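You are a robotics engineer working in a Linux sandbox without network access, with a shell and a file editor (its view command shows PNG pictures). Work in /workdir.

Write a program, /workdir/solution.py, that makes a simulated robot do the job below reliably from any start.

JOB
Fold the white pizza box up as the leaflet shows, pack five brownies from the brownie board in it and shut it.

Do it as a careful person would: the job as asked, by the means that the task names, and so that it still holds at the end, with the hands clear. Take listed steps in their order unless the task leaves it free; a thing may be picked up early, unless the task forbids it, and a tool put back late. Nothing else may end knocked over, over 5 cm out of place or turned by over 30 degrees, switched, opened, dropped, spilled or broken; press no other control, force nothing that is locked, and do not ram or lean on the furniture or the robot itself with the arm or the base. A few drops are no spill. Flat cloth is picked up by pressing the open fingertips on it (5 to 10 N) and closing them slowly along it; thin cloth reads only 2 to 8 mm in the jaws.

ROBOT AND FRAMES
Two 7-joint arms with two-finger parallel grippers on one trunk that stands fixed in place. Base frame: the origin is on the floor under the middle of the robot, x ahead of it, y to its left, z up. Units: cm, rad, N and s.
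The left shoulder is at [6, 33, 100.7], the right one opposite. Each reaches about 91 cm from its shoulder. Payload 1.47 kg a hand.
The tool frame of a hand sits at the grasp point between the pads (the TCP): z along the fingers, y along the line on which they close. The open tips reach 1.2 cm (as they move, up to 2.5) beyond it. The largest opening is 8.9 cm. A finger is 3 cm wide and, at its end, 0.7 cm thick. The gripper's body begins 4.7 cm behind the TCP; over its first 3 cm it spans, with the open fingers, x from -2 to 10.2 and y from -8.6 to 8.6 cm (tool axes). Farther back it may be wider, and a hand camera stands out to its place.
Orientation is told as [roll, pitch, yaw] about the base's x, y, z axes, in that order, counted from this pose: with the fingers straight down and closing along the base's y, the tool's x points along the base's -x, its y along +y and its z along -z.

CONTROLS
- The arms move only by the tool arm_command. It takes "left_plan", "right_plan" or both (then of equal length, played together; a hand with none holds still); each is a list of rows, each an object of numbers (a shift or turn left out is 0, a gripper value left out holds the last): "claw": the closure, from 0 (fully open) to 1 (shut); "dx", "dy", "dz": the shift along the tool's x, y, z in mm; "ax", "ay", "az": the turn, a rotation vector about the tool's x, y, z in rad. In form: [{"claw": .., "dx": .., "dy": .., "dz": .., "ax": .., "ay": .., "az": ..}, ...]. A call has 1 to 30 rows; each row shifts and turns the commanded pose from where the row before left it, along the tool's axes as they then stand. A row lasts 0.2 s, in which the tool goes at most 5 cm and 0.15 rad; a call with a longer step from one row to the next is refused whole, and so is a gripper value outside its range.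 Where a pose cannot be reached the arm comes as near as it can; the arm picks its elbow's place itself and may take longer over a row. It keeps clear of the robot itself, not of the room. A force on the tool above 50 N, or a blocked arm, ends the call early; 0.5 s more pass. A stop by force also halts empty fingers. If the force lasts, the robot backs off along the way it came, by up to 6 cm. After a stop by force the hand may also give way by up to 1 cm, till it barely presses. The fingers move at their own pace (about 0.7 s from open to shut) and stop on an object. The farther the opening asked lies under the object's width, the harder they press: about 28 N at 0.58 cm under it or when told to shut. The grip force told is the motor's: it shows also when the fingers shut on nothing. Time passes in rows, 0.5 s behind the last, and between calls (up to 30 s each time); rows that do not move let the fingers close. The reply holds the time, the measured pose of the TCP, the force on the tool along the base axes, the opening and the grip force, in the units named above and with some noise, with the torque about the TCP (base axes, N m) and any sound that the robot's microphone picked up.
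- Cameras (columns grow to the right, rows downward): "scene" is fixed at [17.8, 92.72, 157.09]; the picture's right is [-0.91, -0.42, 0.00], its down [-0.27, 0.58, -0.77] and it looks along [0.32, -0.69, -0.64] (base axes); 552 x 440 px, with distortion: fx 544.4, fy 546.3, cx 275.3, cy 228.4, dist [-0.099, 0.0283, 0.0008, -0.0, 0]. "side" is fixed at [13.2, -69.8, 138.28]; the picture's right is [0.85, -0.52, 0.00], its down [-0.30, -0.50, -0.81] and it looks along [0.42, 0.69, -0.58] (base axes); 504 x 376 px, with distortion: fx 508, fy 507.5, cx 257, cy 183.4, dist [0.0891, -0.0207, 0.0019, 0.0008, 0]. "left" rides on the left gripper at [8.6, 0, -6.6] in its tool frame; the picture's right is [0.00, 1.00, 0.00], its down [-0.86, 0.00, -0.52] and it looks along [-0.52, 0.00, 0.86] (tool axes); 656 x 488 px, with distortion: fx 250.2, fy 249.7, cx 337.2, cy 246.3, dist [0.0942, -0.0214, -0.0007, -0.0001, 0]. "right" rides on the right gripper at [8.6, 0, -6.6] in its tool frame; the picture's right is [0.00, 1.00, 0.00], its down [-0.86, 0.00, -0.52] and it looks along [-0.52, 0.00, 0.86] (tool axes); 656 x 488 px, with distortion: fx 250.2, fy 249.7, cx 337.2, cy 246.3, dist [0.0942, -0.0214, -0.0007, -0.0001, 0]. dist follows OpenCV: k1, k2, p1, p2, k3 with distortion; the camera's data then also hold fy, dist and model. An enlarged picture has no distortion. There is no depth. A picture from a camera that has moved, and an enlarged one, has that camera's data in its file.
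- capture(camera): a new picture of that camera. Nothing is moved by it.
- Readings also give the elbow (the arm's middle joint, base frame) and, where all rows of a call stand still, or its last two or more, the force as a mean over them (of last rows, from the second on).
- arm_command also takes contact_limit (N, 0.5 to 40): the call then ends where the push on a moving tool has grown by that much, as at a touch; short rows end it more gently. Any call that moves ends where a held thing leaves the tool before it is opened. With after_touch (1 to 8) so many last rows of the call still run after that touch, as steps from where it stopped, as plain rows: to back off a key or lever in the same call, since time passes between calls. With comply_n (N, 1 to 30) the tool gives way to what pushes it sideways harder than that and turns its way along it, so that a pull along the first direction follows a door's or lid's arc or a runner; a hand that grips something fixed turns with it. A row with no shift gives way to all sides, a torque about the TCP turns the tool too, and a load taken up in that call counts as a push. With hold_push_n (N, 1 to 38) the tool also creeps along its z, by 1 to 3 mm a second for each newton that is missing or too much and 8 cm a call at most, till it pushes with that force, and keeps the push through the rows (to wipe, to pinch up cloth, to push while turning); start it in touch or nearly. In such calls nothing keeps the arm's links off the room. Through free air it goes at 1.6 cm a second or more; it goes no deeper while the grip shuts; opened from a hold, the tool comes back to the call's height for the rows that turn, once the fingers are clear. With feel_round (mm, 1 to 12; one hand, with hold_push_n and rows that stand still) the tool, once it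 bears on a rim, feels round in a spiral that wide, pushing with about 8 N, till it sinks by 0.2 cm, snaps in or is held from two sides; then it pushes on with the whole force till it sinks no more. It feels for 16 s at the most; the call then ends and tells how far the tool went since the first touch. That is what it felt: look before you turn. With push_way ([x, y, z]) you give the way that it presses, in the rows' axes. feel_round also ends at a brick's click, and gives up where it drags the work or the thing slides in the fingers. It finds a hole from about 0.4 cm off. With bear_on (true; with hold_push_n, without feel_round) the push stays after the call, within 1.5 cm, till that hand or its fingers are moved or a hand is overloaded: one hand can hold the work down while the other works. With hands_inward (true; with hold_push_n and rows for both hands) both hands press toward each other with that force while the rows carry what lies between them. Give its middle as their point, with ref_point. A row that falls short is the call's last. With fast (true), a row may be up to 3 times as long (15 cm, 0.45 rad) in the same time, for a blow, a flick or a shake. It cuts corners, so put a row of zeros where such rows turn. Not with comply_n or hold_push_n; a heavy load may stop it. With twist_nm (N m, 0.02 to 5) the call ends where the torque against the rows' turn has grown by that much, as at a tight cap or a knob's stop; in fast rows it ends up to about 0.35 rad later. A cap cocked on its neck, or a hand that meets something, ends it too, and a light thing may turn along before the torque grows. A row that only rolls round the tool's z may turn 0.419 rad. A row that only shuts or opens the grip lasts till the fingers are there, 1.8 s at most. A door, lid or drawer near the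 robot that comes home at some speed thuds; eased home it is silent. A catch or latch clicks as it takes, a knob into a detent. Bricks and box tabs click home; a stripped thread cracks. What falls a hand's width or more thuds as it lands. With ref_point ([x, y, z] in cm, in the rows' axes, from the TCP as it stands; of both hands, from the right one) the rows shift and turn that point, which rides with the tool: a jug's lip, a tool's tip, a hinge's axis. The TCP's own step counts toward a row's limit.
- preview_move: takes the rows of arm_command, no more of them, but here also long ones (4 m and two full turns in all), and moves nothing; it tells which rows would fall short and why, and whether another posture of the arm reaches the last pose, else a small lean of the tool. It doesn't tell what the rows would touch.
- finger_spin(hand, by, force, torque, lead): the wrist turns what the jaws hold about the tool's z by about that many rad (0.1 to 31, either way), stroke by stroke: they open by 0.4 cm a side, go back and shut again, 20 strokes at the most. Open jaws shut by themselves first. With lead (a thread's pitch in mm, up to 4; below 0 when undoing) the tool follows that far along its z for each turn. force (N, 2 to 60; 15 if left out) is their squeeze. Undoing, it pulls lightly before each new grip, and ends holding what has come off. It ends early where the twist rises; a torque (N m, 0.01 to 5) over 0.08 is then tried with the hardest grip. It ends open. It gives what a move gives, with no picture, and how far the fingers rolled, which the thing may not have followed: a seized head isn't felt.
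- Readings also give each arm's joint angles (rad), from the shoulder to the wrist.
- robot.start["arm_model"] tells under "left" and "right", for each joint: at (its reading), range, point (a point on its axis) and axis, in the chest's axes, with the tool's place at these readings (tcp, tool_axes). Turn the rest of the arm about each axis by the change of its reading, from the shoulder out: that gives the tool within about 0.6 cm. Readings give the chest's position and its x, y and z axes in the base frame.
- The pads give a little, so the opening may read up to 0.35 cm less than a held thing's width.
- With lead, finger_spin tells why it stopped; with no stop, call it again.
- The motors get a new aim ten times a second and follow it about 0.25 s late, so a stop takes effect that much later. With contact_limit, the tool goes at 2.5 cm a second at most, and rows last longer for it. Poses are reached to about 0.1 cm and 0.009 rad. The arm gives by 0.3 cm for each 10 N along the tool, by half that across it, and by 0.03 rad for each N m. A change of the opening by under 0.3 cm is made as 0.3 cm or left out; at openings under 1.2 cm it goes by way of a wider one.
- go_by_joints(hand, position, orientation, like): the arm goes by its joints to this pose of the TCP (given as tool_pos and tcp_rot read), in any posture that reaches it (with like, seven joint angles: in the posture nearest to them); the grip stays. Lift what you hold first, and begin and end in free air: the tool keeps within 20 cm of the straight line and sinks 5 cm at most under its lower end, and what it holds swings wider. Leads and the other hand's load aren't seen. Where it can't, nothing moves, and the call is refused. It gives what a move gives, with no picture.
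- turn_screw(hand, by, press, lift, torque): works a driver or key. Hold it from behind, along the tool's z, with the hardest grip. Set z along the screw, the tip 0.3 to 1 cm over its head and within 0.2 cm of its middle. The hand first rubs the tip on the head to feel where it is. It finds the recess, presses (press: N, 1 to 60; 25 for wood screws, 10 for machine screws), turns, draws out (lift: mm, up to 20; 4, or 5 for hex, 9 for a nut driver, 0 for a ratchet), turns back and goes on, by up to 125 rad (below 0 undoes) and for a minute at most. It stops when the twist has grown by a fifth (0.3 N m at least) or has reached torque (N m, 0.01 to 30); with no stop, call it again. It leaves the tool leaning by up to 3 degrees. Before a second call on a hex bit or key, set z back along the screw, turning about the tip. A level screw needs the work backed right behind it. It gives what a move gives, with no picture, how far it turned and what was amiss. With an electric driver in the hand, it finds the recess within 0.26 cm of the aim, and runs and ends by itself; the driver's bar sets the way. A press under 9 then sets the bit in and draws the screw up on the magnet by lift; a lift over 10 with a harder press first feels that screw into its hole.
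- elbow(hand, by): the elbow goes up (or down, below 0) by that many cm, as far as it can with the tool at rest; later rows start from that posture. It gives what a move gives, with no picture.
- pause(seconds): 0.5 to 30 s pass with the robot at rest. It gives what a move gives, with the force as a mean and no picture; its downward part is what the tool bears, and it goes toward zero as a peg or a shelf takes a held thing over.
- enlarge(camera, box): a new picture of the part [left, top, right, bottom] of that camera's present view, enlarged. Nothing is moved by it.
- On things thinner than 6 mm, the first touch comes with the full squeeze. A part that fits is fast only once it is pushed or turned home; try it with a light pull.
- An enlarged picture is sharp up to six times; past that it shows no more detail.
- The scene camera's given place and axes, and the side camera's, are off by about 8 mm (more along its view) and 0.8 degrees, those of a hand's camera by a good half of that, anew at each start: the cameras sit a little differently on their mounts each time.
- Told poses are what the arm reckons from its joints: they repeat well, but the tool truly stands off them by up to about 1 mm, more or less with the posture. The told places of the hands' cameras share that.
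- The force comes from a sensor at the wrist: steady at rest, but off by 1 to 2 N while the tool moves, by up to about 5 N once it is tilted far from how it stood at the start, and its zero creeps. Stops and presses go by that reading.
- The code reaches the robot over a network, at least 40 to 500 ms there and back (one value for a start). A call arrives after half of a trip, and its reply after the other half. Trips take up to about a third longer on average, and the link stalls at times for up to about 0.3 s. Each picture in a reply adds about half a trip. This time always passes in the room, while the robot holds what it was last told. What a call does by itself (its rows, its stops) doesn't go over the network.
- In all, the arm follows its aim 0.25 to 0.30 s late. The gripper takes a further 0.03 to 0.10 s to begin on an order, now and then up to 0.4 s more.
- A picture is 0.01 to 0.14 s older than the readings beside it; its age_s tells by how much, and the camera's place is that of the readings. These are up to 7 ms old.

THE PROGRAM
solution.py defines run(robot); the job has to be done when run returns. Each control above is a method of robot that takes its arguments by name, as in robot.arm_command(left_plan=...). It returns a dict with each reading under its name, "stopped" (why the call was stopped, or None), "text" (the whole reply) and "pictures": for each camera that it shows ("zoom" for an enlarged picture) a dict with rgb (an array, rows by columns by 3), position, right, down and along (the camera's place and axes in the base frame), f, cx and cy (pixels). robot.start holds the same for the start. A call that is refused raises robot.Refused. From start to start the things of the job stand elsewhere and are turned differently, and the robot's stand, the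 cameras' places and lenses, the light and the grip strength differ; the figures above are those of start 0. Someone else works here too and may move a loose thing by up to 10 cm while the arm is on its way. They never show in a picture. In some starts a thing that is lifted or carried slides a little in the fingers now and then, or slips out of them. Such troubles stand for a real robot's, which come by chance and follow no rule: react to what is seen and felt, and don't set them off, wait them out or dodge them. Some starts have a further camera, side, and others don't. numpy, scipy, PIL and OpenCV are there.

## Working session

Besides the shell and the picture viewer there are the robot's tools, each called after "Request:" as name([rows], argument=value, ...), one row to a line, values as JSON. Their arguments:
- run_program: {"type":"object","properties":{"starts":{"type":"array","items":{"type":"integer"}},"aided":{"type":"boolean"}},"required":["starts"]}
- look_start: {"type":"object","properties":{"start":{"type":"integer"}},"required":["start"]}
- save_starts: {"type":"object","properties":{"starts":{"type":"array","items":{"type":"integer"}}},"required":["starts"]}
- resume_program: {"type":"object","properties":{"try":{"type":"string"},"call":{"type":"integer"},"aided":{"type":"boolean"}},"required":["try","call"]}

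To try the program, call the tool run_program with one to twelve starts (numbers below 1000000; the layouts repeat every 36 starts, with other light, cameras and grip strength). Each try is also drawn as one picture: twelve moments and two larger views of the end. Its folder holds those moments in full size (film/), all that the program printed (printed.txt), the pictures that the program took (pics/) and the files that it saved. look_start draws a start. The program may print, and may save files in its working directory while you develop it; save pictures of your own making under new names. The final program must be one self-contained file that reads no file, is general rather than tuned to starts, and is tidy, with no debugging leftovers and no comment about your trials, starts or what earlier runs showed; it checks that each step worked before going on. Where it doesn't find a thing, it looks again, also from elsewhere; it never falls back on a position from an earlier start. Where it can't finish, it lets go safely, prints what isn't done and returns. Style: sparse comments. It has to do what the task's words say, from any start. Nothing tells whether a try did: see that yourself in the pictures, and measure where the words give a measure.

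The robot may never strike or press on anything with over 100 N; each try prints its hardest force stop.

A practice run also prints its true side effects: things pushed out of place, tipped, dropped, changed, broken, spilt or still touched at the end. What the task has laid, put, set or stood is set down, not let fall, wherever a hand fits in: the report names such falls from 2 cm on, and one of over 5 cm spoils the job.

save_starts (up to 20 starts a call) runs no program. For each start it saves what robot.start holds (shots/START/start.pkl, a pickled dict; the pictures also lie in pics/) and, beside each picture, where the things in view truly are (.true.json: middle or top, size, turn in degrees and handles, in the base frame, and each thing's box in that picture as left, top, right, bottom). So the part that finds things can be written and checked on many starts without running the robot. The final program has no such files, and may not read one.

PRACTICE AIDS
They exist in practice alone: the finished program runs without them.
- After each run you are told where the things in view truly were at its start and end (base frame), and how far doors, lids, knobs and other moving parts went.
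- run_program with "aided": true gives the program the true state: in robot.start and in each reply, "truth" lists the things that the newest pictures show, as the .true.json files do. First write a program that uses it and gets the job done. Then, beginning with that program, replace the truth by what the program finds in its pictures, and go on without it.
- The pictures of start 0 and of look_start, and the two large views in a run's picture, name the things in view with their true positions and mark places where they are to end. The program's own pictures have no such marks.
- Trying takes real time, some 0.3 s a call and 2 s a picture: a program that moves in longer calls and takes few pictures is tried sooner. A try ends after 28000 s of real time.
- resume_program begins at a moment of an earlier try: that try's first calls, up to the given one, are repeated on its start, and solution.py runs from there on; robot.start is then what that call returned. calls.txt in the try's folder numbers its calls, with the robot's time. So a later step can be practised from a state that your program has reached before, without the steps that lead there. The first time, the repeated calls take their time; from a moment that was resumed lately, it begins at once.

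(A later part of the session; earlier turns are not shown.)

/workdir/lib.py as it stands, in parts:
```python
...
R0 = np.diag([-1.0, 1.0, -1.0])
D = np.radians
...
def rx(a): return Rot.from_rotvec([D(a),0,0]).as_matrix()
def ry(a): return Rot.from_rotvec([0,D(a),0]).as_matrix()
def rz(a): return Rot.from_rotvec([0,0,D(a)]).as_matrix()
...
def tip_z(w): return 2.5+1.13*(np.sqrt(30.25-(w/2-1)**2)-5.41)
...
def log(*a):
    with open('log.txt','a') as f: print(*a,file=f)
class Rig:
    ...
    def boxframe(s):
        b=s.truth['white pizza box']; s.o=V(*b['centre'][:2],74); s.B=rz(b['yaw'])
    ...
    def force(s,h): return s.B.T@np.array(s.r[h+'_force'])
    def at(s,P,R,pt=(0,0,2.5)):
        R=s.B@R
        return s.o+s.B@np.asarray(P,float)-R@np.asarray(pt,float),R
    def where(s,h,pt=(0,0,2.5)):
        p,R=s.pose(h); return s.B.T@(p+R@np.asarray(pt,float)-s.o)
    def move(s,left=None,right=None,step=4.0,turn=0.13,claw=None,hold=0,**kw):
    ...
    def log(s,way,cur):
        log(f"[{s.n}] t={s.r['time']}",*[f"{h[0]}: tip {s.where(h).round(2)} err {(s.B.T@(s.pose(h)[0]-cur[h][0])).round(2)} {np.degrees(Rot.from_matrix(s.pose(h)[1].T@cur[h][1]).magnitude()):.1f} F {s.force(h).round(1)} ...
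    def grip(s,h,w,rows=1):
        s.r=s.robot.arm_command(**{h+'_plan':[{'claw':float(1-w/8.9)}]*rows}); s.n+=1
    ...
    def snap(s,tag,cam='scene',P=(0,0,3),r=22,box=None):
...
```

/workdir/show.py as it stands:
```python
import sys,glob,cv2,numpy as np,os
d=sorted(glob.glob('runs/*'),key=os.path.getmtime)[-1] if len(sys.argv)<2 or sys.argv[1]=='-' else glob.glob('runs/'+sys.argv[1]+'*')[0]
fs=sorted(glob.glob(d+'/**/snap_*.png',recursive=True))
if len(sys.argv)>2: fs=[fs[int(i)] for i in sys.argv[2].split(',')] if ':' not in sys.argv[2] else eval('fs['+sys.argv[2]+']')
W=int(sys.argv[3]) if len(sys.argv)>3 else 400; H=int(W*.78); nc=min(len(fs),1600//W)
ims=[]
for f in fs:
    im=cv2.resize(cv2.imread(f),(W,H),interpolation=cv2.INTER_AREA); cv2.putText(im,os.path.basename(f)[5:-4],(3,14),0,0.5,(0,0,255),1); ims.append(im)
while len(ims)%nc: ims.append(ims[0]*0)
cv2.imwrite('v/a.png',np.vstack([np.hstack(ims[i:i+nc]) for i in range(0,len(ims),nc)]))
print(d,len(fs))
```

Request:
run_program(starts=[24], aided=true)

```text
start 24: the program ran to its end; ended at 42 s after 30 calls; force stops 0; side effects: sale box is still touched; sale box left side is still touched; picture: runs/007_start24/film.png
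truly, at the start (base frame, cm): white pizza box middle [52.1, 10.0, 74.1], turned 0.0 degrees; brownie middle [64.8, -31.1, 75.9], turned 97.0 degrees; white pizza box inside top [52.1, 10.1, 74.3], turned 0.0 degrees; brownie middle [63.6, -23.8, 75.9], turned 105.0 degrees; brownie middle [56.5, -32.5, 75.9], turned 96.0 degrees; brownie middle [47.5, -30.3, 75.9], turned 100.0 degrees; brownie middle [55.2, -25.2, 75.9], turned 102.0 degrees; white pizza box left side middle [40.4, 9.9, 74.1], turned to 0.0 degrees (shut 90.0, open 0.0); white pizza box left back ear middle [40.4, 22.1, 74.1], turned to 0.0 degrees (shut 90.0, open 0.0); white pizza box left front ear middle [40.5, -2.3, 74.1], turned to -0.0 degrees (shut 90.0, open 0.0); white pizza box back wall middle [52.1, 22.2, 74.1], turned to -0.0 degrees (shut 90.0, open 0.0); white pizza box front wall middle [52.2, -2.3, 74.1], turned to -0.0 degrees (shut 90.0, open 0.0); white pizza box wall top middle [52.2, -5.1, 74.1], turned to -0.0 degrees (shut 90.0, open 0.0); white pizza box right side middle [63.8, 10.0, 74.1], turned to 0.0 degrees (shut 90.0, open 0.0); white pizza box inner wall middle [52.2, -8.0, 74.1], turned to 0.0 degrees (shut 90.0, open 0.0); white pizza box right back ear middle [63.8, 22.2, 74.1], turned to 0.0 degrees (shut 90.0, open 0.0)
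truly, at the end (base frame, cm): white pizza box middle [52.2, 10.0, 74.1], turned 0.0 degrees; brownie middle [64.8, -31.1, 75.9], turned 97.0 degrees; white pizza box inside top [52.2, 10.1, 74.3], turned 0.0 degrees; brownie middle [63.6, -23.8, 75.9], turned 105.0 degrees; brownie middle [56.5, -32.5, 75.9], turned 96.0 degrees; brownie middle [47.5, -30.3, 75.9], turned 100.0 degrees; brownie middle [55.2, -25.2, 75.9], turned 102.0 degrees; white pizza box left side middle [40.5, 9.9, 74.1], turned to -0.0 degrees (shut 90.0, open 0.0); white pizza box back wall middle [52.2, 22.2, 74.1], turned to 0.0 degrees (shut 90.0, open 0.0); white pizza box left front ear middle [40.5, -2.3, 74.2], turned to 0.0 degrees (shut 90.0, open 0.0); white pizza box right back ear middle [63.9, 22.2, 74.2], turned to 0.0 degrees (shut 90.0, open 0.0); white pizza box right side middle [63.9, 10.0, 74.1], turned to 0.0 degrees (shut 90.0, open 0.0); white pizza box front wall middle [52.2, -2.3, 74.1], turned to -0.0 degrees (shut 90.0, open 0.0); white pizza box left back ear middle [40.5, 22.1, 74.2], turned to 0.0 degrees (shut 90.0, open 0.0); white pizza box wall top middle [52.2, -5.2, 74.2], turned to -0.0 degrees (shut 90.0, open 0.0); white pizza box lid middle [52.1, 33.9, 74.1], turned to -0.0 degrees (shut 90.0, open 0.0)
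truly, parts that move: white pizza box left side turns from 90 (shut) to 0 (open) degrees: 0 at the start, 0 to 0 on the way, -0 at the end; white pizza box left back ear turns from 90 (shut) to 0 (open) degrees: 0 at the start, 0 to 0 on the way, 0 at the end; white pizza box left front ear turns from 90 (shut) to 0 (open) degrees: -0 at the start, -0 to -0 on the way, 0 at the end; white pizza box back wall turns from 90 (shut) to 0 (open) degrees: -0 at the start, -0 to -0 on the way, 0 at the end; white pizza box front wall turns from 90 (shut) to 0 (open) degrees: -0 at the start, -0 to -0 on the way, -0 at the end; white pizza box wall top turns from 90 (shut) to 0 (open) degrees: -0 at the start, -0 to -0 on the way, -0 at the end; white pizza box right side turns from 90 (shut) to 0 (open) degrees: 0 at the start, 0 to 0 on the way, 0 at the end; white pizza box inner wall turns from 90 (shut) to 0 (open) degrees: 0 at the start, 0 to 0 on the way, 0 at the end
```

```bash
cd /workdir; cat > L <<'E'
#!/bin/bash
d=$(ls -dt /workdir/runs/* | head -1); f=$(find $d -name log.txt); cat $f
E
chmod +x L; ./L; python3 show.py
```

```text
[1] t=4.9 l: tip [ 1.94  5.04 11.94] err [-0.06  0.04 -0.06] 0.1 F [ 1.4  0.  -0.9] w 0.0 r: tip [-15.63  -4.96  11.91] err [-0.02  0.05 -0.09] 0.4 F [0.5 0.1 0.1] w 0.0 
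[2] t=6.3 l: tip [1.89 5.03 1.53] err [-0.11  0.03  0.03] 0.1 F [ 1.3  0.1 -1. ] w 0.0 r: tip [-15.7   -5.01   0.88] err [-0.09  0.   -0.12] 0.3 F [-0.2 -0.1  0.1] w 0.0 
[3] t=7.8 l: tip [1.99 5.04 0.41] err [-0.02  0.04  0.11] 0.2 F [ 1.8 -0.6  0.9] w 0.0 
[4] t=9.2 l: tip [2.01 5.06 0.31] err [0.   0.06 0.6 ] 0.2 F [-2.2  2.3 10.8] w 0.0 
[5] t=10.7 r: tip [-15.71  -5.     0.17] err [-0.11  0.01 -0.13] 0.3 F [-0.2 -0.1  0.2] w 0.0 
[6] t=12.2 r: tip [-15.63  -5.05  -0.02] err [-0.03 -0.04 -0.12] 0.3 F [-0.2 -0.1  0. ] w 0.0 
[7] t=13.6 r: tip [-15.64  -5.04  -0.07] err [-0.04 -0.03 -0.07] 0.3 F [-0.1  0.2  0.9] w 0.0 
[8] t=15.1 r: tip [-15.64  -5.04  -0.07] err [-0.04 -0.03  0.03] 0.2 F [-0.1 -0.5  2.6] w 0.0 
[9] t=16.5 r: tip [-15.64  -5.04  -0.07] err [-0.04 -0.03  0.13] 0.2 F [-0.9 -1.1  4.9] w 0.0 
[10] t=18.0 r: tip [-15.64  -5.04  -0.07] err [-0.04 -0.03  0.23] 0.2 F [-1.8 -1.9  7.4] w 0.0 
[11] t=19.5 r: tip [-15.64  -5.04  -0.07] err [-0.04 -0.03 -0.02] 0.2 F [-0.1 -0.3  2.7] w 0.0 
[12] SNAP a {} [([52.1, 10.0, 74.1], 0.0, 0)]
[13] t=21.1 r: tip [-15.39  -4.97  -0.07] err [-0.18  0.04 -0.02] 0.3 F [-1.3 -0.7  2.9] w 0.0 
[14] t=22.6 r: tip [-15.1   -5.    -0.05] err [-0.09  0.01  0.  ] 0.3 F [-1.7  0.1  2.7] w 0.0 
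[15] t=24.0 r: tip [-15.02  -5.03  -0.07] err [-0.11 -0.02 -0.02] 0.3 F [-1.7  0.4  2.7] w 0.0 
[16] SNAP x-14.9 {} [([52.2, 10.0, 74.1], 0.0, 0)]
[17] t=25.7 r: tip [-14.92  -5.01  -0.07] err [-0.11  0.   -0.02] 0.2 F [-1.8 -0.7  3.3] w 0.0 
[18] t=27.1 r: tip [-14.87  -5.02  -0.07] err [-0.16 -0.01 -0.02] 0.3 F [-1.6  0.3  2.9] w 0.0 
[19] SNAP x-14.7 {} [([52.2, 10.0, 74.1], 0.0, 0)]
[20] t=28.8 r: tip [-14.75  -4.98  -0.06] err [-0.14  0.03 -0.01] 0.4 F [-3.5 -1.   3.9] w 0.0 
[21] t=30.2 r: tip [-14.74  -4.98  -0.06] err [-0.22  0.03 -0.01] 0.5 F [-4.8 -1.4  4.5] w 0.0 
[22] SNAP x-14.5 {} [([52.2, 10.0, 74.1], 0.0, 0)]
[23] t=31.9 r: tip [-14.71  -4.99  -0.06] err [-0.29  0.02 -0.01] 0.6 F [-5.9 -1.1  4.8] w 0.0 
[24] t=32.9 r: tip [-15.64  -5.04   0.34] err [-0.04 -0.03 -0.16] 0.2 F [ 0.   0.1 -0.1] w 0.0 
[25] t=34.3 r: tip [-12.06  -5.01   0.51] err [-0.06  0.   -0.09] 0.2 F [ 0.   0.2 -0.1] w 0.0 
[26] t=35.8 r: tip [-12.09  -5.     0.31] err [-0.09  0.01 -0.09] 0.2 F [ 0.1  0.  -0.2] w 0.0 
[27] t=37.3 r: tip [-12.1   -5.04   0.21] err [-0.1  -0.03 -0.09] 0.2 F [0.  0.2 0.2] w 0.0 
[28] t=38.7 r: tip [-12.1   -5.04   0.2 ] err [-0.1  -0.03  0.  ] 0.2 F [0.1 0.  2.3] w 0.0 
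[29] t=40.2 r: tip [-12.1   -5.04   0.19] err [-0.1  -0.03  0.09] 0.2 F [-0.6 -0.8  4.6] w 0.0 
[30] t=41.7 r: tip [-12.1   -5.04   0.19] err [-0.1  -0.03  0.19] 0.2 F [-1.5 -1.5  7. ] w 0.0 
runs/007_start24 4
```

View /workdir/v/a.png

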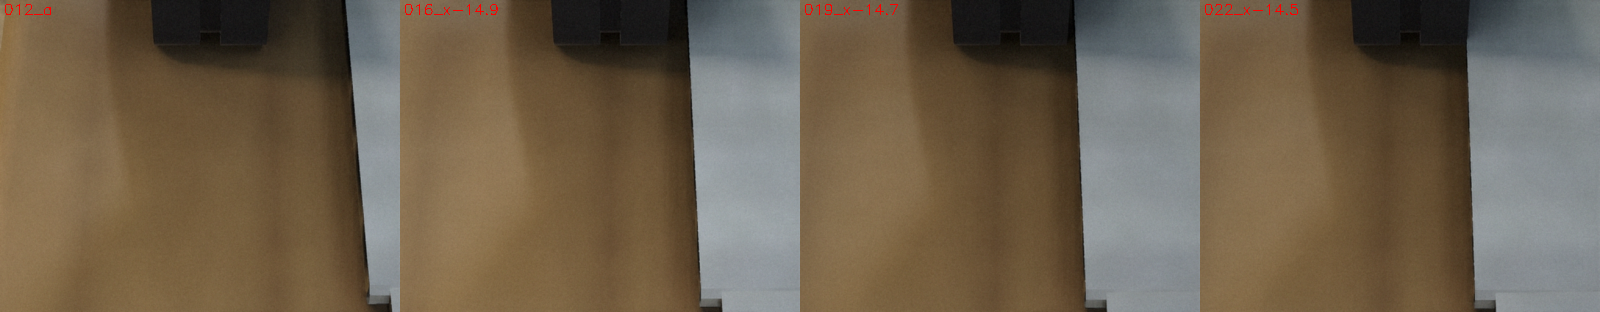

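```bash
cd /workdir
cat > e.py <<'E'
def run(robot):
    np.set_printoptions(suppress=True)
    g=Rig(robot); g.boxframe()
    RL=rx(-30)@R0
    RR=ry(-8)@rz(90)@R0
    pt=(0,4.45,tip_z(8.9))
    A=lambda x,z,R=RR: g.at((x,-4,z),R,pt)
    g.move(left=g.at((2,6,12),RL),right=A(-15.2,12),claw={'left':1,'right':0})
    g.move(left=g.at((2,6,1.5),RL),right=A(-15.2,1.2))
    g.move(left=g.at((2,6,-0.4),RL),step=.4)
    g.move(right=A(-15.2,-.5),step=.2,contact_limit=2)
    g.move(right=g.cmd['right'],hold=2)
    z=(g.B.T@(g.cmd['right'][0]+g.cmd['right'][1]@pt-g.o))[2]
    log('z',z,g.where('right',pt))
    z+=.05
    B=[360,260,560,400]
    for x in (-14.6,-14.3,-14.1,-13.9,-13.7,-13.5):
        g.move(right=A(x,z),hold=3); log(g.where('right',pt))
        if g.force('right')[0]<-5: break
    g.snap('touch',cam='right')
    L=5.13; dx=x+14.28
    for a in (3,6,10,20,30,45):
        g.move(right=A(-9.15+dx-L*np.cos(D(a)),z+L*np.sin(D(a))),step=.3,hold=2)
        if a in (10,30,45): g.snap(f'a{a}',cam='right')
    g.move(right=A(-16,4),step=.5)
    g.snap('rel',cam='right')
E
cat lib.py e.py > solution.py
```

```text
(no output)
```

Request:
run_program(starts=[24], aided=true)

```text
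start 24: the program ran to its end; ended at 33 s after 23 calls; force stops 0; side effects: sale box is still touched; picture: runs/008_start24/film.png
truly, at the start (base frame, cm): white pizza box middle [52.1, 10.0, 74.1], turned 0.0 degrees; brownie middle [64.8, -31.1, 75.9], turned 97.0 degrees; white pizza box inside top [52.1, 10.1, 74.3], turned 0.0 degrees; brownie middle [63.6, -23.8, 75.9], turned 105.0 degrees; brownie middle [56.5, -32.5, 75.9], turned 96.0 degrees; brownie middle [47.5, -30.3, 75.9], turned 100.0 degrees; brownie middle [55.2, -25.2, 75.9], turned 102.0 degrees; white pizza box left side middle [40.4, 9.9, 74.1], turned to 0.0 degrees (shut 90.0, open 0.0); white pizza box left back ear middle [40.4, 22.1, 74.1], turned to 0.0 degrees (shut 90.0, open 0.0); white pizza box left front ear middle [40.5, -2.3, 74.1], turned to -0.0 degrees (shut 90.0, open 0.0); white pizza box back wall middle [52.1, 22.2, 74.1], turned to -0.0 degrees (shut 90.0, open 0.0); white pizza box front wall middle [52.2, -2.3, 74.1], turned to -0.0 degrees (shut 90.0, open 0.0); white pizza box wall top middle [52.2, -5.1, 74.1], turned to -0.0 degrees (shut 90.0, open 0.0); white pizza box right side middle [63.8, 10.0, 74.1], turned to 0.0 degrees (shut 90.0, open 0.0); white pizza box inner wall middle [52.2, -8.0, 74.1], turned to 0.0 degrees (shut 90.0, open 0.0); white pizza box right back ear middle [63.8, 22.2, 74.1], turned to 0.0 degrees (shut 90.0, open 0.0)
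truly, at the end (base frame, cm): white pizza box middle [52.2, 9.9, 74.1], turned 0.0 degrees; brownie middle [64.8, -31.1, 75.9], turned 97.0 degrees; white pizza box inside top [52.2, 10.1, 74.3], turned 0.0 degrees; brownie middle [63.6, -23.8, 75.9], turned 105.0 degrees; brownie middle [56.5, -32.5, 75.9], turned 96.0 degrees; brownie middle [47.5, -30.3, 75.9], turned 100.0 degrees; brownie middle [55.2, -25.2, 75.9], turned 102.0 degrees; white pizza box back wall middle [52.2, 22.1, 74.1], turned to 0.0 degrees (shut 90.0, open 0.0); white pizza box left side middle [40.5, 9.9, 74.1], turned to -0.0 degrees (shut 90.0, open 0.0); white pizza box left front ear middle [40.6, -2.4, 74.2], turned to 0.0 degrees (shut 90.0, open 0.0); white pizza box right back ear middle [63.9, 22.1, 74.2], turned to 0.0 degrees (shut 90.0, open 0.0); white pizza box right side middle [63.9, 10.0, 74.2], turned to 0.0 degrees (shut 90.0, open 0.0); white pizza box left back ear middle [40.5, 22.0, 74.2], turned to 0.0 degrees (shut 90.0, open 0.0); white pizza box front wall middle [52.3, -2.3, 74.1], turned to -0.0 degrees (shut 90.0, open 0.0); white pizza box lid middle [52.1, 33.8, 74.1], turned to -0.0 degrees (shut 90.0, open 0.0); white pizza box wall top middle [52.3, -5.2, 74.2], turned to 0.0 degrees (shut 90.0, open 0.0)
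truly, parts that move: white pizza box left side turns from 90 (shut) to 0 (open) degrees: 0 at the start, 0 to 0 on the way, -0 at the end; white pizza box left back ear turns from 90 (shut) to 0 (open) degrees: 0 at the start, 0 to 0 on the way, 0 at the end; white pizza box left front ear turns from 90 (shut) to 0 (open) degrees: -0 at the start, -0 to -0 on the way, 0 at the end; white pizza box back wall turns from 90 (shut) to 0 (open) degrees: -0 at the start, -0 to -0 on the way, 0 at the end; white pizza box front wall turns from 90 (shut) to 0 (open) degrees: -0 at the start, -0 to -0 on the way, -0 at the end; white pizza box wall top turns from 90 (shut) to 0 (open) degrees: -0 at the start, -0 to -0 on the way, 0 at the end; white pizza box right side turns from 90 (shut) to 0 (open) degrees: 0 at the start, 0 to 0 on the way, 0 at the end; white pizza box inner wall turns from 90 (shut) to 0 (open) degrees: 0 at the start, 0 to 0 on the way, 0 at the end
```

```bash
cd /workdir; ./L | tail -n +3; python3 show.py
```

```text
[3] t=7.8 l: tip [2.04 6.01 0.32] err [0.04 0.01 0.71] 0.1 F [-3.5  3.3 13.9] w 0.0 
[4] t=10.1 r: tip [-10.72  -4.04  -0.56] err [-0.11 -0.03  0.59] 0.3 F [-0.3 -0.1  0.4] w 8.9 stopped in row 8 (right hand): the force on the tool changed by as muc
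[5] t=11.3 r: tip [-10.72  -4.05  -0.56] err [ 0.   -0.01  0.  ] 0.0 F [-0.1 -0.2  0.4] w 8.9 
z 0.07986692613032176 [-15.30339561  -4.02760887   0.07986693]
[6] t=12.8 r: tip [-10.03  -4.04  -0.58] err [ 0.   -0.05 -0.06] 0.5 F [-0.1  0.   0.2] w 8.9 
[-14.60615063  -4.06847482   0.08954559]
[7] t=14.2 r: tip [-9.66 -3.97 -0.58] err [ 0.07  0.02 -0.06] 0.5 F [-0.1  0.1  0.2] w 8.9 
[-14.23615063  -3.99847482   0.08954559]
[8] t=15.7 r: tip [-9.48 -3.96 -0.54] err [ 0.05  0.03 -0.02] 0.5 F [-0.3  0.2  0.3] w 8.9 
[-14.05615063  -3.98847482   0.12954559]
[9] t=17.1 r: tip [-9.29 -3.94 -0.43] err [0.05 0.05 0.09] 0.7 F [-1.6  0.1  2.6] w 8.9 
[-13.86514946  -3.96856415   0.26079904]
[10] t=18.6 r: tip [-9.22 -3.94 -0.43] err [-0.07  0.05  0.09] 0.9 F [-2.6  0.2  4.1] w 8.9 
[-13.79047755  -3.97358573   0.27358327]
[11] t=20.1 r: tip [-8.94 -3.92 -0.37] err [0.   0.07 0.15] 0.9 F [-1.7  0.2  3.6] w 8.9 
[-13.51869916  -3.95355588   0.32932366]
[12] SNAP touch {} [([52.2, 9.9, 74.1], 0.0, 0)]
[13] t=21.5 r: tip [-8.84 -3.96 -0.28] err [ 0.08  0.03 -0.03] 0.4 F [-0.1  0.   0. ] w 8.9 
[14] t=22.8 r: tip [-8.86 -4.   -0.05] err [ 0.04 -0.01 -0.07] 0.4 F [0.1 0.  0.1] w 8.9 
[15] t=24.2 r: tip [-8.89 -3.98  0.27] err [-0.04  0.01 -0.11] 0.4 F [-0.1  0.2  0. ] w 8.9 
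[16] SNAP a10 {} [([52.2, 9.9, 74.1], 0.0, 0)]
[17] t=26.0 r: tip [-8.56 -4.    1.15] err [ 0.05 -0.01 -0.09] 0.4 F [-0.1  0.1  0.1] w 8.9 
[18] t=27.7 r: tip [-8.16 -4.01  1.98] err [ 0.08 -0.02 -0.07] 0.4 F [-0.1  0.1  0.1] w 8.9 
[19] SNAP a30 {} [([52.2, 9.9, 74.1], 0.0, 0)]
[20] t=30.0 r: tip [-7.34 -3.96  3.04] err [ 0.08  0.03 -0.07] 0.4 F [0.  0.2 0.2] w 8.9 
[21] SNAP a45 {} [([52.2, 9.9, 74.1], 0.0, 0)]
[22] t=32.6 r: tip [-11.39  -4.01   3.3 ] err [ 0.03 -0.02 -0.05] 0.4 F [0.1 0.2 0.1] w 8.9 
[23] SNAP rel {} [([52.2, 9.9, 74.1], 0.0, 0)]
runs/008_start24 5
```

View /workdir/v/a.png

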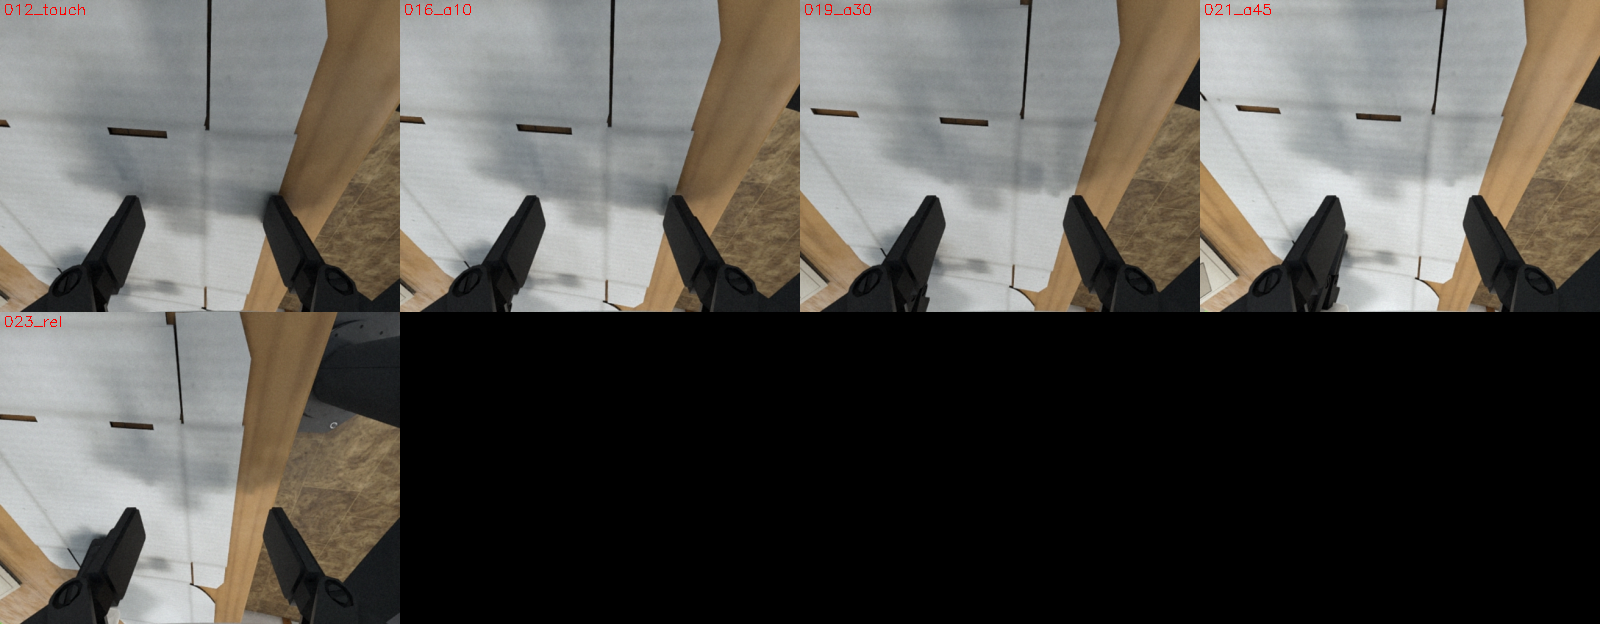

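```bash
cd /workdir; cat > e.py <<'E'
def run(robot):
    np.set_printoptions(suppress=True,linewidth=200)
    g=Rig(robot); g.boxframe()
    RL=rx(-30)@R0
    g.move(left=g.at((2,6,12),RL),right=g.at((-14,-4,12),rz(90)@R0),claw={'left':1,'right':0})
    g.move(left=g.at((2,6,1.5),RL))
    g.move(left=g.at((2,6,-0.6),RL),step=.4)
    out=[]
    for name,RR,pt,w in (('inner8',ry(-8)@rz(90)@R0,(0,4.45,tip_z(8.9)),8.9),('outer',rz(90)@R0,(0,-.55,2.5),0),('narrow',R0,(-1.55,0,2.5),0)):
        A=lambda x,z: g.at((x,-4,z),RR,pt)
        g.move(right=A(-13.4,3),claw={'right':1-w/8.9},hold=3)
        g.move(right=A(-13.4,.8))
        g.move(right=A(-13.4,-0.02),step=.3)
        for x in np.arange(-13.6,-14.7,-.08):
            g.move(right=A(x,-0.02))
            out.append((name,g.where('right',pt)[[0,2]].round(2),g.force('right')[[0,2]].round(1)))
        g.move(right=A(-14.7,3))
        g.snap(name,cam='right')
    for o in out: log('P',*o)
E
cat lib.py e.py > solution.py
```

```text
(no output)
```

Request:
run_program(starts=[24], aided=true)

```text
start 24: the program ran to its end; ended at 61 s after 60 calls; force stops 0; side effects: sale box is still touched; picture: runs/009_start24/film.png
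truly, at the start (base frame, cm): white pizza box middle [52.1, 10.0, 74.1], turned 0.0 degrees; brownie middle [64.8, -31.1, 75.9], turned 97.0 degrees; white pizza box inside top [52.1, 10.1, 74.3], turned 0.0 degrees; brownie middle [63.6, -23.8, 75.9], turned 105.0 degrees; brownie middle [56.5, -32.5, 75.9], turned 96.0 degrees; brownie middle [47.5, -30.3, 75.9], turned 100.0 degrees; brownie middle [55.2, -25.2, 75.9], turned 102.0 degrees; white pizza box left side middle [40.4, 9.9, 74.1], turned to 0.0 degrees (shut 90.0, open 0.0); white pizza box left back ear middle [40.4, 22.1, 74.1], turned to 0.0 degrees (shut 90.0, open 0.0); white pizza box left front ear middle [40.5, -2.3, 74.1], turned to -0.0 degrees (shut 90.0, open 0.0); white pizza box back wall middle [52.1, 22.2, 74.1], turned to -0.0 degrees (shut 90.0, open 0.0); white pizza box front wall middle [52.2, -2.3, 74.1], turned to -0.0 degrees (shut 90.0, open 0.0); white pizza box wall top middle [52.2, -5.1, 74.1], turned to -0.0 degrees (shut 90.0, open 0.0); white pizza box right side middle [63.8, 10.0, 74.1], turned to 0.0 degrees (shut 90.0, open 0.0); white pizza box inner wall middle [52.2, -8.0, 74.1], turned to 0.0 degrees (shut 90.0, open 0.0); white pizza box right back ear middle [63.8, 22.2, 74.1], turned to 0.0 degrees (shut 90.0, open 0.0)
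truly, at the end (base frame, cm): white pizza box middle [52.3, 9.9, 74.1], turned 0.0 degrees; brownie middle [64.8, -31.1, 75.9], turned 97.0 degrees; white pizza box inside top [52.3, 10.0, 74.3], turned 0.0 degrees; brownie middle [63.6, -23.8, 75.9], turned 105.0 degrees; brownie middle [56.5, -32.5, 75.9], turned 96.0 degrees; brownie middle [47.5, -30.3, 75.9], turned 100.0 degrees; brownie middle [55.2, -25.2, 75.9], turned 102.0 degrees; white pizza box back wall middle [52.3, 22.1, 74.1], turned to 0.0 degrees (shut 90.0, open 0.0); white pizza box left side middle [40.6, 9.9, 74.1], turned to 0.0 degrees (shut 90.0, open 0.0); white pizza box left front ear middle [40.6, -2.4, 74.2], turned to 0.0 degrees (shut 90.0, open 0.0); white pizza box right back ear middle [64.0, 22.0, 74.1], turned to 0.0 degrees (shut 90.0, open 0.0); white pizza box right side middle [64.0, 9.9, 74.1], turned to 0.0 degrees (shut 90.0, open 0.0); white pizza box left back ear middle [40.6, 22.0, 74.2], turned to 0.0 degrees (shut 90.0, open 0.0); white pizza box lid middle [52.3, 33.8, 74.1], turned to -0.0 degrees (shut 90.0, open 0.0); white pizza box front wall middle [52.3, -2.4, 74.2], turned to -0.0 degrees (shut 90.0, open 0.0); white pizza box right lid wing middle [63.0, 34.1, 74.1], turned to 0.0 degrees (shut 90.0, open 0.0)
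truly, parts that move: white pizza box left side turns from 90 (shut) to 0 (open) degrees: 0 at the start, 0 to 0 on the way, 0 at the end; white pizza box left back ear turns from 90 (shut) to 0 (open) degrees: 0 at the start, 0 to 0 on the way, 0 at the end; white pizza box left front ear turns from 90 (shut) to 0 (open) degrees: -0 at the start, -0 to -0 on the way, 0 at the end; white pizza box back wall turns from 90 (shut) to 0 (open) degrees: -0 at the start, -0 to -0 on the way, 0 at the end; white pizza box front wall turns from 90 (shut) to 0 (open) degrees: -0 at the start, -0 to -0 on the way, -0 at the end; white pizza box wall top turns from 90 (shut) to 0 (open) degrees: -0 at the start, -0 to -0 on the way, -0 at the end; white pizza box right side turns from 90 (shut) to 0 (open) degrees: 0 at the start, 0 to 0 on the way, 0 at the end; white pizza box inner wall turns from 90 (shut) to 0 (open) degrees: 0 at the start, 0 to 0 on the way, 0 at the end
```

```bash
cd /workdir; ./L | grep -E '^P|SNAP' | paste - - -
```

```text
[22] SNAP inner8 {} [([52.2, 9.9, 74.1], 0.0, 0)]	[41] SNAP outer {} [([52.3, 9.9, 74.1], 0.0, 0)]	[60] SNAP narrow {} [([52.3, 9.9, 74.1], 0.0, 0)]
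P inner8 [-13.67   0.2 ] [-2.2  6.4]	P inner8 [-13.68   0.21] [-1.1  4.7]	P inner8 [-13.85   0.09] [-0.9  4.2]
P inner8 [-13.86   0.08] [-1.   4.2]	P inner8 [-14.     0.03] [0.  2.9]	P inner8 [-14.01   0.03] [0.1 2.8]
P inner8 [-14.16  -0.03] [0.7 1.7]	P inner8 [-14.21  -0.05] [0.6 2.2]	P inner8 [-14.35  -0.06] [0.1 0.7]
P inner8 [-14.4   -0.09] [0.9 1.4]	P inner8 [-14.39  -0.09] [0.9 1.4]	P inner8 [-14.52   0.  ] [0.6 1.9]
P inner8 [-14.67  -0.09] [0.7 1.7]	P inner8 [-14.69  -0.08] [0.6 1.7]	P outer [-13.47   0.21] [0.4 5.2]
P outer [-13.47   0.21] [2.  4.8]	P outer [-13.58   0.21] [2.7 4.5]	P outer [-13.58   0.2 ] [2.5 4.3]
P outer [-13.7    0.19] [2.6 4.2]	P outer [-13.83   0.18] [2.8 4.2]	P outer [-13.84   0.17] [2.7 4.4]
P outer [-13.97   0.18] [2.6 3.9]	P outer [-14.4   -0.05] [-0.5  2.1]	P outer [-14.4   -0.05] [-0.7  1.8]
P outer [-14.4   -0.05] [1.5 2. ]	P outer [-14.45  -0.05] [1.7 2.4]	P outer [-14.59  -0.08] [1.5 2.4]
P outer [-14.64  -0.08] [1.8 2.8]	P narrow [-13.49   0.23] [1.3 4.5]	P narrow [-13.61   0.22] [2.3 4.2]
P narrow [-13.64   0.22] [2.6 4.2]	P narrow [-13.81   0.22] [2.6 4.2]	P narrow [-13.82   0.22] [2.7 4.2]
P narrow [-13.86   0.22] [2.7 4.3]	P narrow [-14.     0.24] [2.8 4.1]	P narrow [-14.04   0.2 ] [1.9 3.3]
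P narrow [-14.34  -0.06] [1.  1.9]	P narrow [-14.38  -0.07] [1.7 2.2]	P narrow [-14.39  -0.07] [1.6 2.2]
P narrow [-14.39  -0.07] [1.6 2.3]	P narrow [-14.39  -0.07] [1.6 2.3]	P narrow [-14.39  -0.07] [1.7 2.2]
```

```bash
cd /workdir; cat > e.py <<'E'
def run(robot):
    np.set_printoptions(suppress=True,linewidth=200)
    g=Rig(robot); g.boxframe()
    RL=rx(-30)@R0
    g.move(left=g.at((2,6,12),RL),right=g.at((-16,-4,12),R0),claw={'left':1,'right':1})
    g.move(left=g.at((2,6,1.5),RL))
    g.move(left=g.at((2,6,-0.8),RL),step=.4)
    for name,RR,pt,w in (('narrow',ry(1)@R0,(-1.55,0,2.5),0),('outer',ry(-10)@rz(90)@R0,(0,-.55,2.5),0)):
        A=lambda x,z: g.at((x,-4,z),RR,pt)
        def P(tag): log('P',name,tag,g.where('right',pt)[[0,2]].round(2),g.force('right')[[0,2]].round(1))
        g.move(right=A(-15,3),claw={'right':1-w/8.9})
        g.move(right=A(-15,.8))
        z=0.0 if name=='narrow' else .08
        g.move(right=A(-15,z),step=.3); P('down')
        for x in np.arange(-14.4,-13.3,.1):
            g.move(right=A(x,z)); P(round(x,2))
            if g.force('right')[0]<-7: break
        L=5.13; dx=x+14.28
        for a in (1,2,3,4,6,10,20,30):
            g.move(right=A(-9.15+dx-L*np.cos(D(a)),z+L*np.sin(D(a))),step=.3); P(f'a{a}')
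        g.snap(name,cam='right')
        g.move(right=A(-16,3))
        g.snap(name,cam='right')
E
cat lib.py e.py > solution.py
```

```text
(no output)
```

Request:
run_program(starts=[24], aided=true)

```text
start 24: the program ran to its end; ended at 55 s after 53 calls; force stops 0; side effects: sale box is still touched; picture: runs/010_start24/film.png
truly, at the start (base frame, cm): white pizza box middle [52.1, 10.0, 74.1], turned 0.0 degrees; brownie middle [64.8, -31.1, 75.9], turned 97.0 degrees; white pizza box inside top [52.1, 10.1, 74.3], turned 0.0 degrees; brownie middle [63.6, -23.8, 75.9], turned 105.0 degrees; brownie middle [56.5, -32.5, 75.9], turned 96.0 degrees; brownie middle [47.5, -30.3, 75.9], turned 100.0 degrees; brownie middle [55.2, -25.2, 75.9], turned 102.0 degrees; white pizza box left side middle [40.4, 9.9, 74.1], turned to 0.0 degrees (shut 90.0, open 0.0); white pizza box left back ear middle [40.4, 22.1, 74.1], turned to 0.0 degrees (shut 90.0, open 0.0); white pizza box left front ear middle [40.5, -2.3, 74.1], turned to -0.0 degrees (shut 90.0, open 0.0); white pizza box back wall middle [52.1, 22.2, 74.1], turned to -0.0 degrees (shut 90.0, open 0.0); white pizza box front wall middle [52.2, -2.3, 74.1], turned to -0.0 degrees (shut 90.0, open 0.0); white pizza box wall top middle [52.2, -5.1, 74.1], turned to -0.0 degrees (shut 90.0, open 0.0); white pizza box right side middle [63.8, 10.0, 74.1], turned to 0.0 degrees (shut 90.0, open 0.0); white pizza box inner wall middle [52.2, -8.0, 74.1], turned to 0.0 degrees (shut 90.0, open 0.0); white pizza box right back ear middle [63.8, 22.2, 74.1], turned to 0.0 degrees (shut 90.0, open 0.0)
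truly, at the end (base frame, cm): white pizza box middle [52.2, 9.9, 74.1], turned 0.0 degrees; brownie middle [64.8, -31.1, 75.9], turned 97.0 degrees; white pizza box inside top [52.2, 10.1, 74.3], turned 0.0 degrees; brownie middle [63.6, -23.8, 75.9], turned 105.0 degrees; brownie middle [56.5, -32.5, 75.9], turned 96.0 degrees; brownie middle [47.5, -30.3, 75.9], turned 100.0 degrees; brownie middle [55.2, -25.2, 75.9], turned 102.0 degrees; white pizza box back wall middle [52.2, 22.1, 74.1], turned to 0.0 degrees (shut 90.0, open 0.0); white pizza box right back ear middle [63.9, 22.1, 74.2], turned to 0.0 degrees (shut 90.0, open 0.0); white pizza box right side middle [63.9, 9.9, 74.1], turned to 0.0 degrees (shut 90.0, open 0.0); white pizza box left back ear middle [40.5, 22.1, 74.2], turned to 0.0 degrees (shut 90.0, open 0.0); white pizza box left side middle [40.5, 9.9, 74.2], turned to 0.0 degrees (shut 90.0, open 0.0); white pizza box lid middle [52.2, 33.8, 74.1], turned to -0.0 degrees (shut 90.0, open 0.0); white pizza box right lid wing middle [62.9, 34.2, 74.2], turned to 0.0 degrees (shut 90.0, open 0.0); white pizza box front wall middle [52.2, -2.3, 74.1], turned to -0.0 degrees (shut 90.0, open 0.0); white pizza box left lid wing middle [41.5, 34.2, 74.1], turned to 0.0 degrees (shut 90.0, open 0.0)
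truly, parts that move: white pizza box left side turns from 90 (shut) to 0 (open) degrees: 0 at the start, 0 to 0 on the way, 0 at the end; white pizza box left back ear turns from 90 (shut) to 0 (open) degrees: 0 at the start, 0 to 0 on the way, 0 at the end; white pizza box left front ear turns from 90 (shut) to 0 (open) degrees: -0 at the start, -0 to -0 on the way, -0 at the end; white pizza box back wall turns from 90 (shut) to 0 (open) degrees: -0 at the start, -0 to -0 on the way, 0 at the end; white pizza box front wall turns from 90 (shut) to 0 (open) degrees: -0 at the start, -0 to -0 on the way, -0 at the end; white pizza box wall top turns from 90 (shut) to 0 (open) degrees: -0 at the start, -0 to -0 on the way, -0 at the end; white pizza box right side turns from 90 (shut) to 0 (open) degrees: 0 at the start, 0 to 0 on the way, 0 at the end; white pizza box inner wall turns from 90 (shut) to 0 (open) degrees: 0 at the start, 0 to 0 on the way, 0 at the end
```

```bash
cd /workdir; ./L | grep -E '^P|SNAP' | paste - - -
```

```text
P narrow down [-13.2   13.49] [0. 0.]	P narrow -14.4 [-12.69  13.47] [-0.1  0.1]	P narrow -14.3 [-12.57  13.48] [-0.1  0. ]
P narrow -14.2 [-12.5   13.49] [-0.1  0. ]	P narrow -14.1 [-12.38  13.53] [-0.1  0. ]	P narrow -14.0 [-12.31  13.51] [ 0.  -0.1]
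P narrow -13.9 [-12.17  13.5 ] [ 0.1 -0.2]	P narrow -13.8 [-12.11  13.52] [ 0.  -0.2]	P narrow -13.7 [-11.9   13.43] [ 0.2 -0.2]
P narrow -13.6 [-11.79  13.45] [0.  0.1]	P narrow -13.5 [-11.69  13.48] [ 0.1 -0.1]	P narrow -13.4 [-11.63  13.49] [-0.1 -0.2]
P narrow a1 [-11.63  13.58] [ 0.1 -0.1]	P narrow a2 [-11.61  13.69] [ 0.  -0.1]	P narrow a3 [-11.63  13.78] [0. 0.]
P narrow a4 [-11.64  13.8 ] [-0.3 -0.1]	P narrow a6 [-11.65  14.02] [-0.1 -0.1]	P narrow a10 [-11.59  14.36] [ 0.  -0.2]
P narrow a20 [-11.37  15.31] [ 0.1 -0.2]	P narrow a30 [-11.05  16.06] [-0.1 -0.2]	[26] SNAP narrow {} [([52.2, 9.9, 74.1], 0.0, 0)]
[28] SNAP narrow {} [([52.2, 9.9, 74.1], 0.0, 0)]	P outer down [-13.6   16.47] [0.1 0.3]	P outer -14.4 [-13.05  16.47] [0.4 0.2]
P outer -14.3 [-12.95  16.49] [0.1 0.3]	P outer -14.2 [-12.84  16.47] [0. 0.]	P outer -14.1 [-12.76  16.49] [0.1 0.1]
P outer -14.0 [-12.65  16.41] [0. 0.]	P outer -13.9 [-12.54  16.42] [0.2 0.1]	P outer -13.8 [-12.41  16.44] [0.2 0. ]
P outer -13.7 [-12.37  16.43] [0. 0.]	P outer -13.6 [-12.29  16.43] [0.1 0.2]	P outer -13.5 [-12.14  16.45] [0.2 0.2]
P outer -13.4 [-12.06  16.44] [0.  0.1]	P outer a1 [-12.07  16.45] [0.1 0. ]	P outer a2 [-12.    16.58] [0.1 0. ]
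P outer a3 [-12.05  16.69] [0. 0.]	P outer a4 [-12.06  16.81] [0.1 0. ]	P outer a6 [-11.98  16.93] [ 0.1 -0.1]
P outer a10 [-11.98  17.34] [-0.2  0.1]	P outer a20 [-11.75  18.14] [0. 0.]	P outer a30 [-11.31  19.  ] [-0.1 -0.1]
[51] SNAP outer {} [([52.2, 9.9, 74.1], 0.0, 0)]	[53] SNAP outer {} [([52.2, 9.9, 74.1], 0.0, 0)]	
```

```bash
cd /workdir; ./L | grep -v '^P' | head -7; python3 - <<'E'
import cv2,glob,numpy as np
fs=sorted(glob.glob('runs/010_start24/film/*.png'))
cv2.imwrite('v/a.png',np.hstack([cv2.resize(cv2.imread(fs[i]),(500,390)) for i in (2,4,9)]))
E
```

```text
[1] t=5.1 l: tip [ 1.33  5.59 12.59] err [-0.67 -0.49  0.63] 2.1 F [ 1.2  0.1 -1.2] w 0.0 r: tip [-14.74  -9.24  13.43] err [ 1.26 -5.23  1.43] 0.3 F [-0.1 -0.1  0.1] w 0.0 
[2] t=7.2 l: tip [1.45 6.09 2.15] err [-0.55  0.01  0.69] 2.1 F [ 1.4 -0.1 -1.2] w 0.0 
[3] t=9.1 l: tip [1.49 6.12 0.34] err [-0.51  0.04  1.18] 2.0 F [-1.1  1.6  8.1] w 0.0 
[4] t=9.9 r: tip [-14.75  -9.25  13.49] err [ 1.76 -5.24 10.46] 0.9 F [-0.1  0.   0. ] w 0.0 
[5] t=10.8 r: tip [-14.75  -9.25  13.49] err [ 1.76 -5.24 12.66] 0.9 F [ 0.   0.1 -0.2] w 0.0 
[6] t=12.0 r: tip [-14.75  -9.25  13.49] err [ 1.76 -5.24 13.46] 0.9 F [0. 0. 0.] w 0.0 
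[7] t=12.9 r: tip [-14.24  -9.3   13.47] err [ 1.67 -5.29 13.44] 0.9 F [-0.1  0.1  0.1] w 0.0 
```

View /workdir/v/a.png

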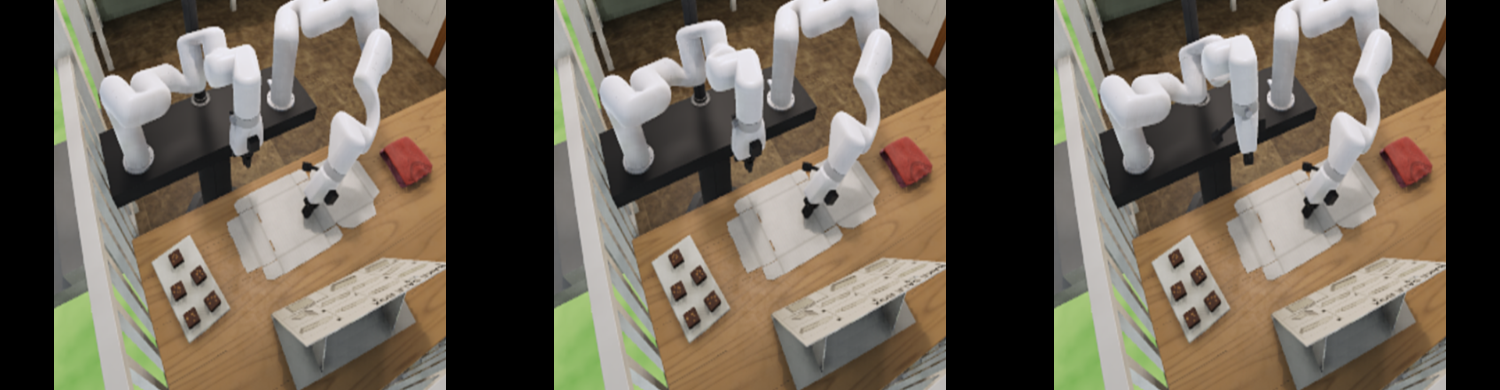

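```bash
cd /workdir; python3 - <<'E'
s=open('lib.py').read()
s=s.replace("*[l for l in s.r['text'].split('\\n') if 'sound' in l or 'hear' in l])","*[l[:400] for l in s.r['text'].split('\\n') if not (l.startswith(('time:','chest ','left_','right_','stopped in')) or 'joints allow' in l)])")
open('lib.py','w').write(s)
E
cp e.py e_keep.py; cat > e.py <<'E'
def run(robot):
    np.set_printoptions(suppress=True,linewidth=200)
    g=Rig(robot); g.boxframe()
    RL=rx(-30)@R0
    g.move(left=g.at((2,6,12),RL),right=g.at((-16,-4,12),R0),claw={'left':1,'right':1})
    log(g.r['text']); log({k:v for k,v in g.r.items() if k not in ('text','truth')}.keys())
    q=robot.preview_move(right_plan=[dict(dy=20),dict(dy=20),dict(dz=50)]); log(q['text'],list(q))
    g.move(right=g.at((-16,-4,3),R0))
    log(g.r['text'])
E
cat lib.py e.py > solution.py
```

```text
(no output)
```

Request:
run_program(starts=[24], aided=true)

```text
start 24: the program ran to its end; ended at 6 s after 3 calls; force stops 0; side effects: none; picture: runs/011_start24/film.png
truly, at the start (base frame, cm): white pizza box middle [52.1, 10.0, 74.1], turned 0.0 degrees; brownie middle [64.8, -31.1, 75.9], turned 97.0 degrees; white pizza box inside top [52.1, 10.1, 74.3], turned 0.0 degrees; brownie middle [63.6, -23.8, 75.9], turned 105.0 degrees; brownie middle [56.5, -32.5, 75.9], turned 96.0 degrees; brownie middle [47.5, -30.3, 75.9], turned 100.0 degrees; brownie middle [55.2, -25.2, 75.9], turned 102.0 degrees; white pizza box left side middle [40.4, 9.9, 74.1], turned to 0.0 degrees (shut 90.0, open 0.0); white pizza box left back ear middle [40.4, 22.1, 74.1], turned to 0.0 degrees (shut 90.0, open 0.0); white pizza box left front ear middle [40.5, -2.3, 74.1], turned to -0.0 degrees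 (shut 90.0, open 0.0); white pizza box back wall middle [52.1, 22.2, 74.1], turned to -0.0 degrees (shut 90.0, open 0.0); white pizza box front wall middle [52.2, -2.3, 74.1], turned to -0.0 degrees (shut 90.0, open 0.0); white pizza box wall top middle [52.2, -5.1, 74.1], turned to -0.0 degrees (shut 90.0, open 0.0); white pizza box right side middle [63.8, 10.0, 74.1], turned to 0.0 degrees (shut 90.0, open 0.0); white pizza box inner wall middle [52.2, -8.0, 74.1], turned to 0.0 degrees (shut 90.0, open 0.0); white pizza box right back ear middle [63.8, 22.2, 74.1], turned to 0.0 degrees (shut 90.0, open 0.0)
truly, at the end (base frame, cm): white pizza box middle [52.1, 10.0, 74.1], turned 0.0 degrees; brownie middle [64.8, -31.1, 75.9], turned 97.0 degrees; white pizza box inside top [52.1, 10.1, 74.3], turned 0.0 degrees; brownie middle [63.6, -23.8, 75.9], turned 105.0 degrees; brownie middle [56.5, -32.5, 75.9], turned 96.0 degrees; brownie middle [47.5, -30.3, 75.9], turned 100.0 degrees; brownie middle [55.2, -25.2, 75.9], turned 102.0 degrees; white pizza box back wall middle [52.1, 22.2, 74.1], turned to -0.0 degrees (shut 90.0, open 0.0); white pizza box left front ear middle [40.5, -2.3, 74.1], turned to -0.0 degrees (shut 90.0, open 0.0); white pizza box left side middle [40.4, 9.9, 74.1], turned to 0.0 degrees (shut 90.0, open 0.0); white pizza box right back ear middle [63.8, 22.2, 74.1], turned to 0.0 degrees (shut 90.0, open 0.0); white pizza box right side middle [63.8, 10.0, 74.1], turned to 0.0 degrees (shut 90.0, open 0.0); white pizza box left back ear middle [40.4, 22.1, 74.1], turned to 0.0 degrees (shut 90.0, open 0.0); white pizza box front wall middle [52.2, -2.3, 74.1], turned to -0.0 degrees (shut 90.0, open 0.0); white pizza box wall top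 middle [52.2, -5.1, 74.1], turned to -0.0 degrees (shut 90.0, open 0.0); white pizza box lid middle [52.1, 33.9, 74.1], turned to 0.0 degrees (shut 90.0, open 0.0)
truly, parts that move: white pizza box left side turns from 90 (shut) to 0 (open) degrees: 0 at the start, 0 to 0 on the way, 0 at the end; white pizza box left back ear turns from 90 (shut) to 0 (open) degrees: 0 at the start, 0 to 0 on the way, 0 at the end; white pizza box left front ear turns from 90 (shut) to 0 (open) degrees: -0 at the start, -0 to -0 on the way, -0 at the end; white pizza box back wall turns from 90 (shut) to 0 (open) degrees: -0 at the start, -0 to -0 on the way, -0 at the end; white pizza box front wall turns from 90 (shut) to 0 (open) degrees: -0 at the start, -0 to -0 on the way, -0 at the end; white pizza box wall top turns from 90 (shut) to 0 (open) degrees: -0 at the start, -0 to -0 on the way, -0 at the end; white pizza box right side turns from 90 (shut) to 0 (open) degrees: 0 at the start, 0 to 0 on the way, 0 at the end; white pizza box inner wall turns from 90 (shut) to 0 (open) degrees: 0 at the start, 0 to 0 on the way, 0 at the end
```

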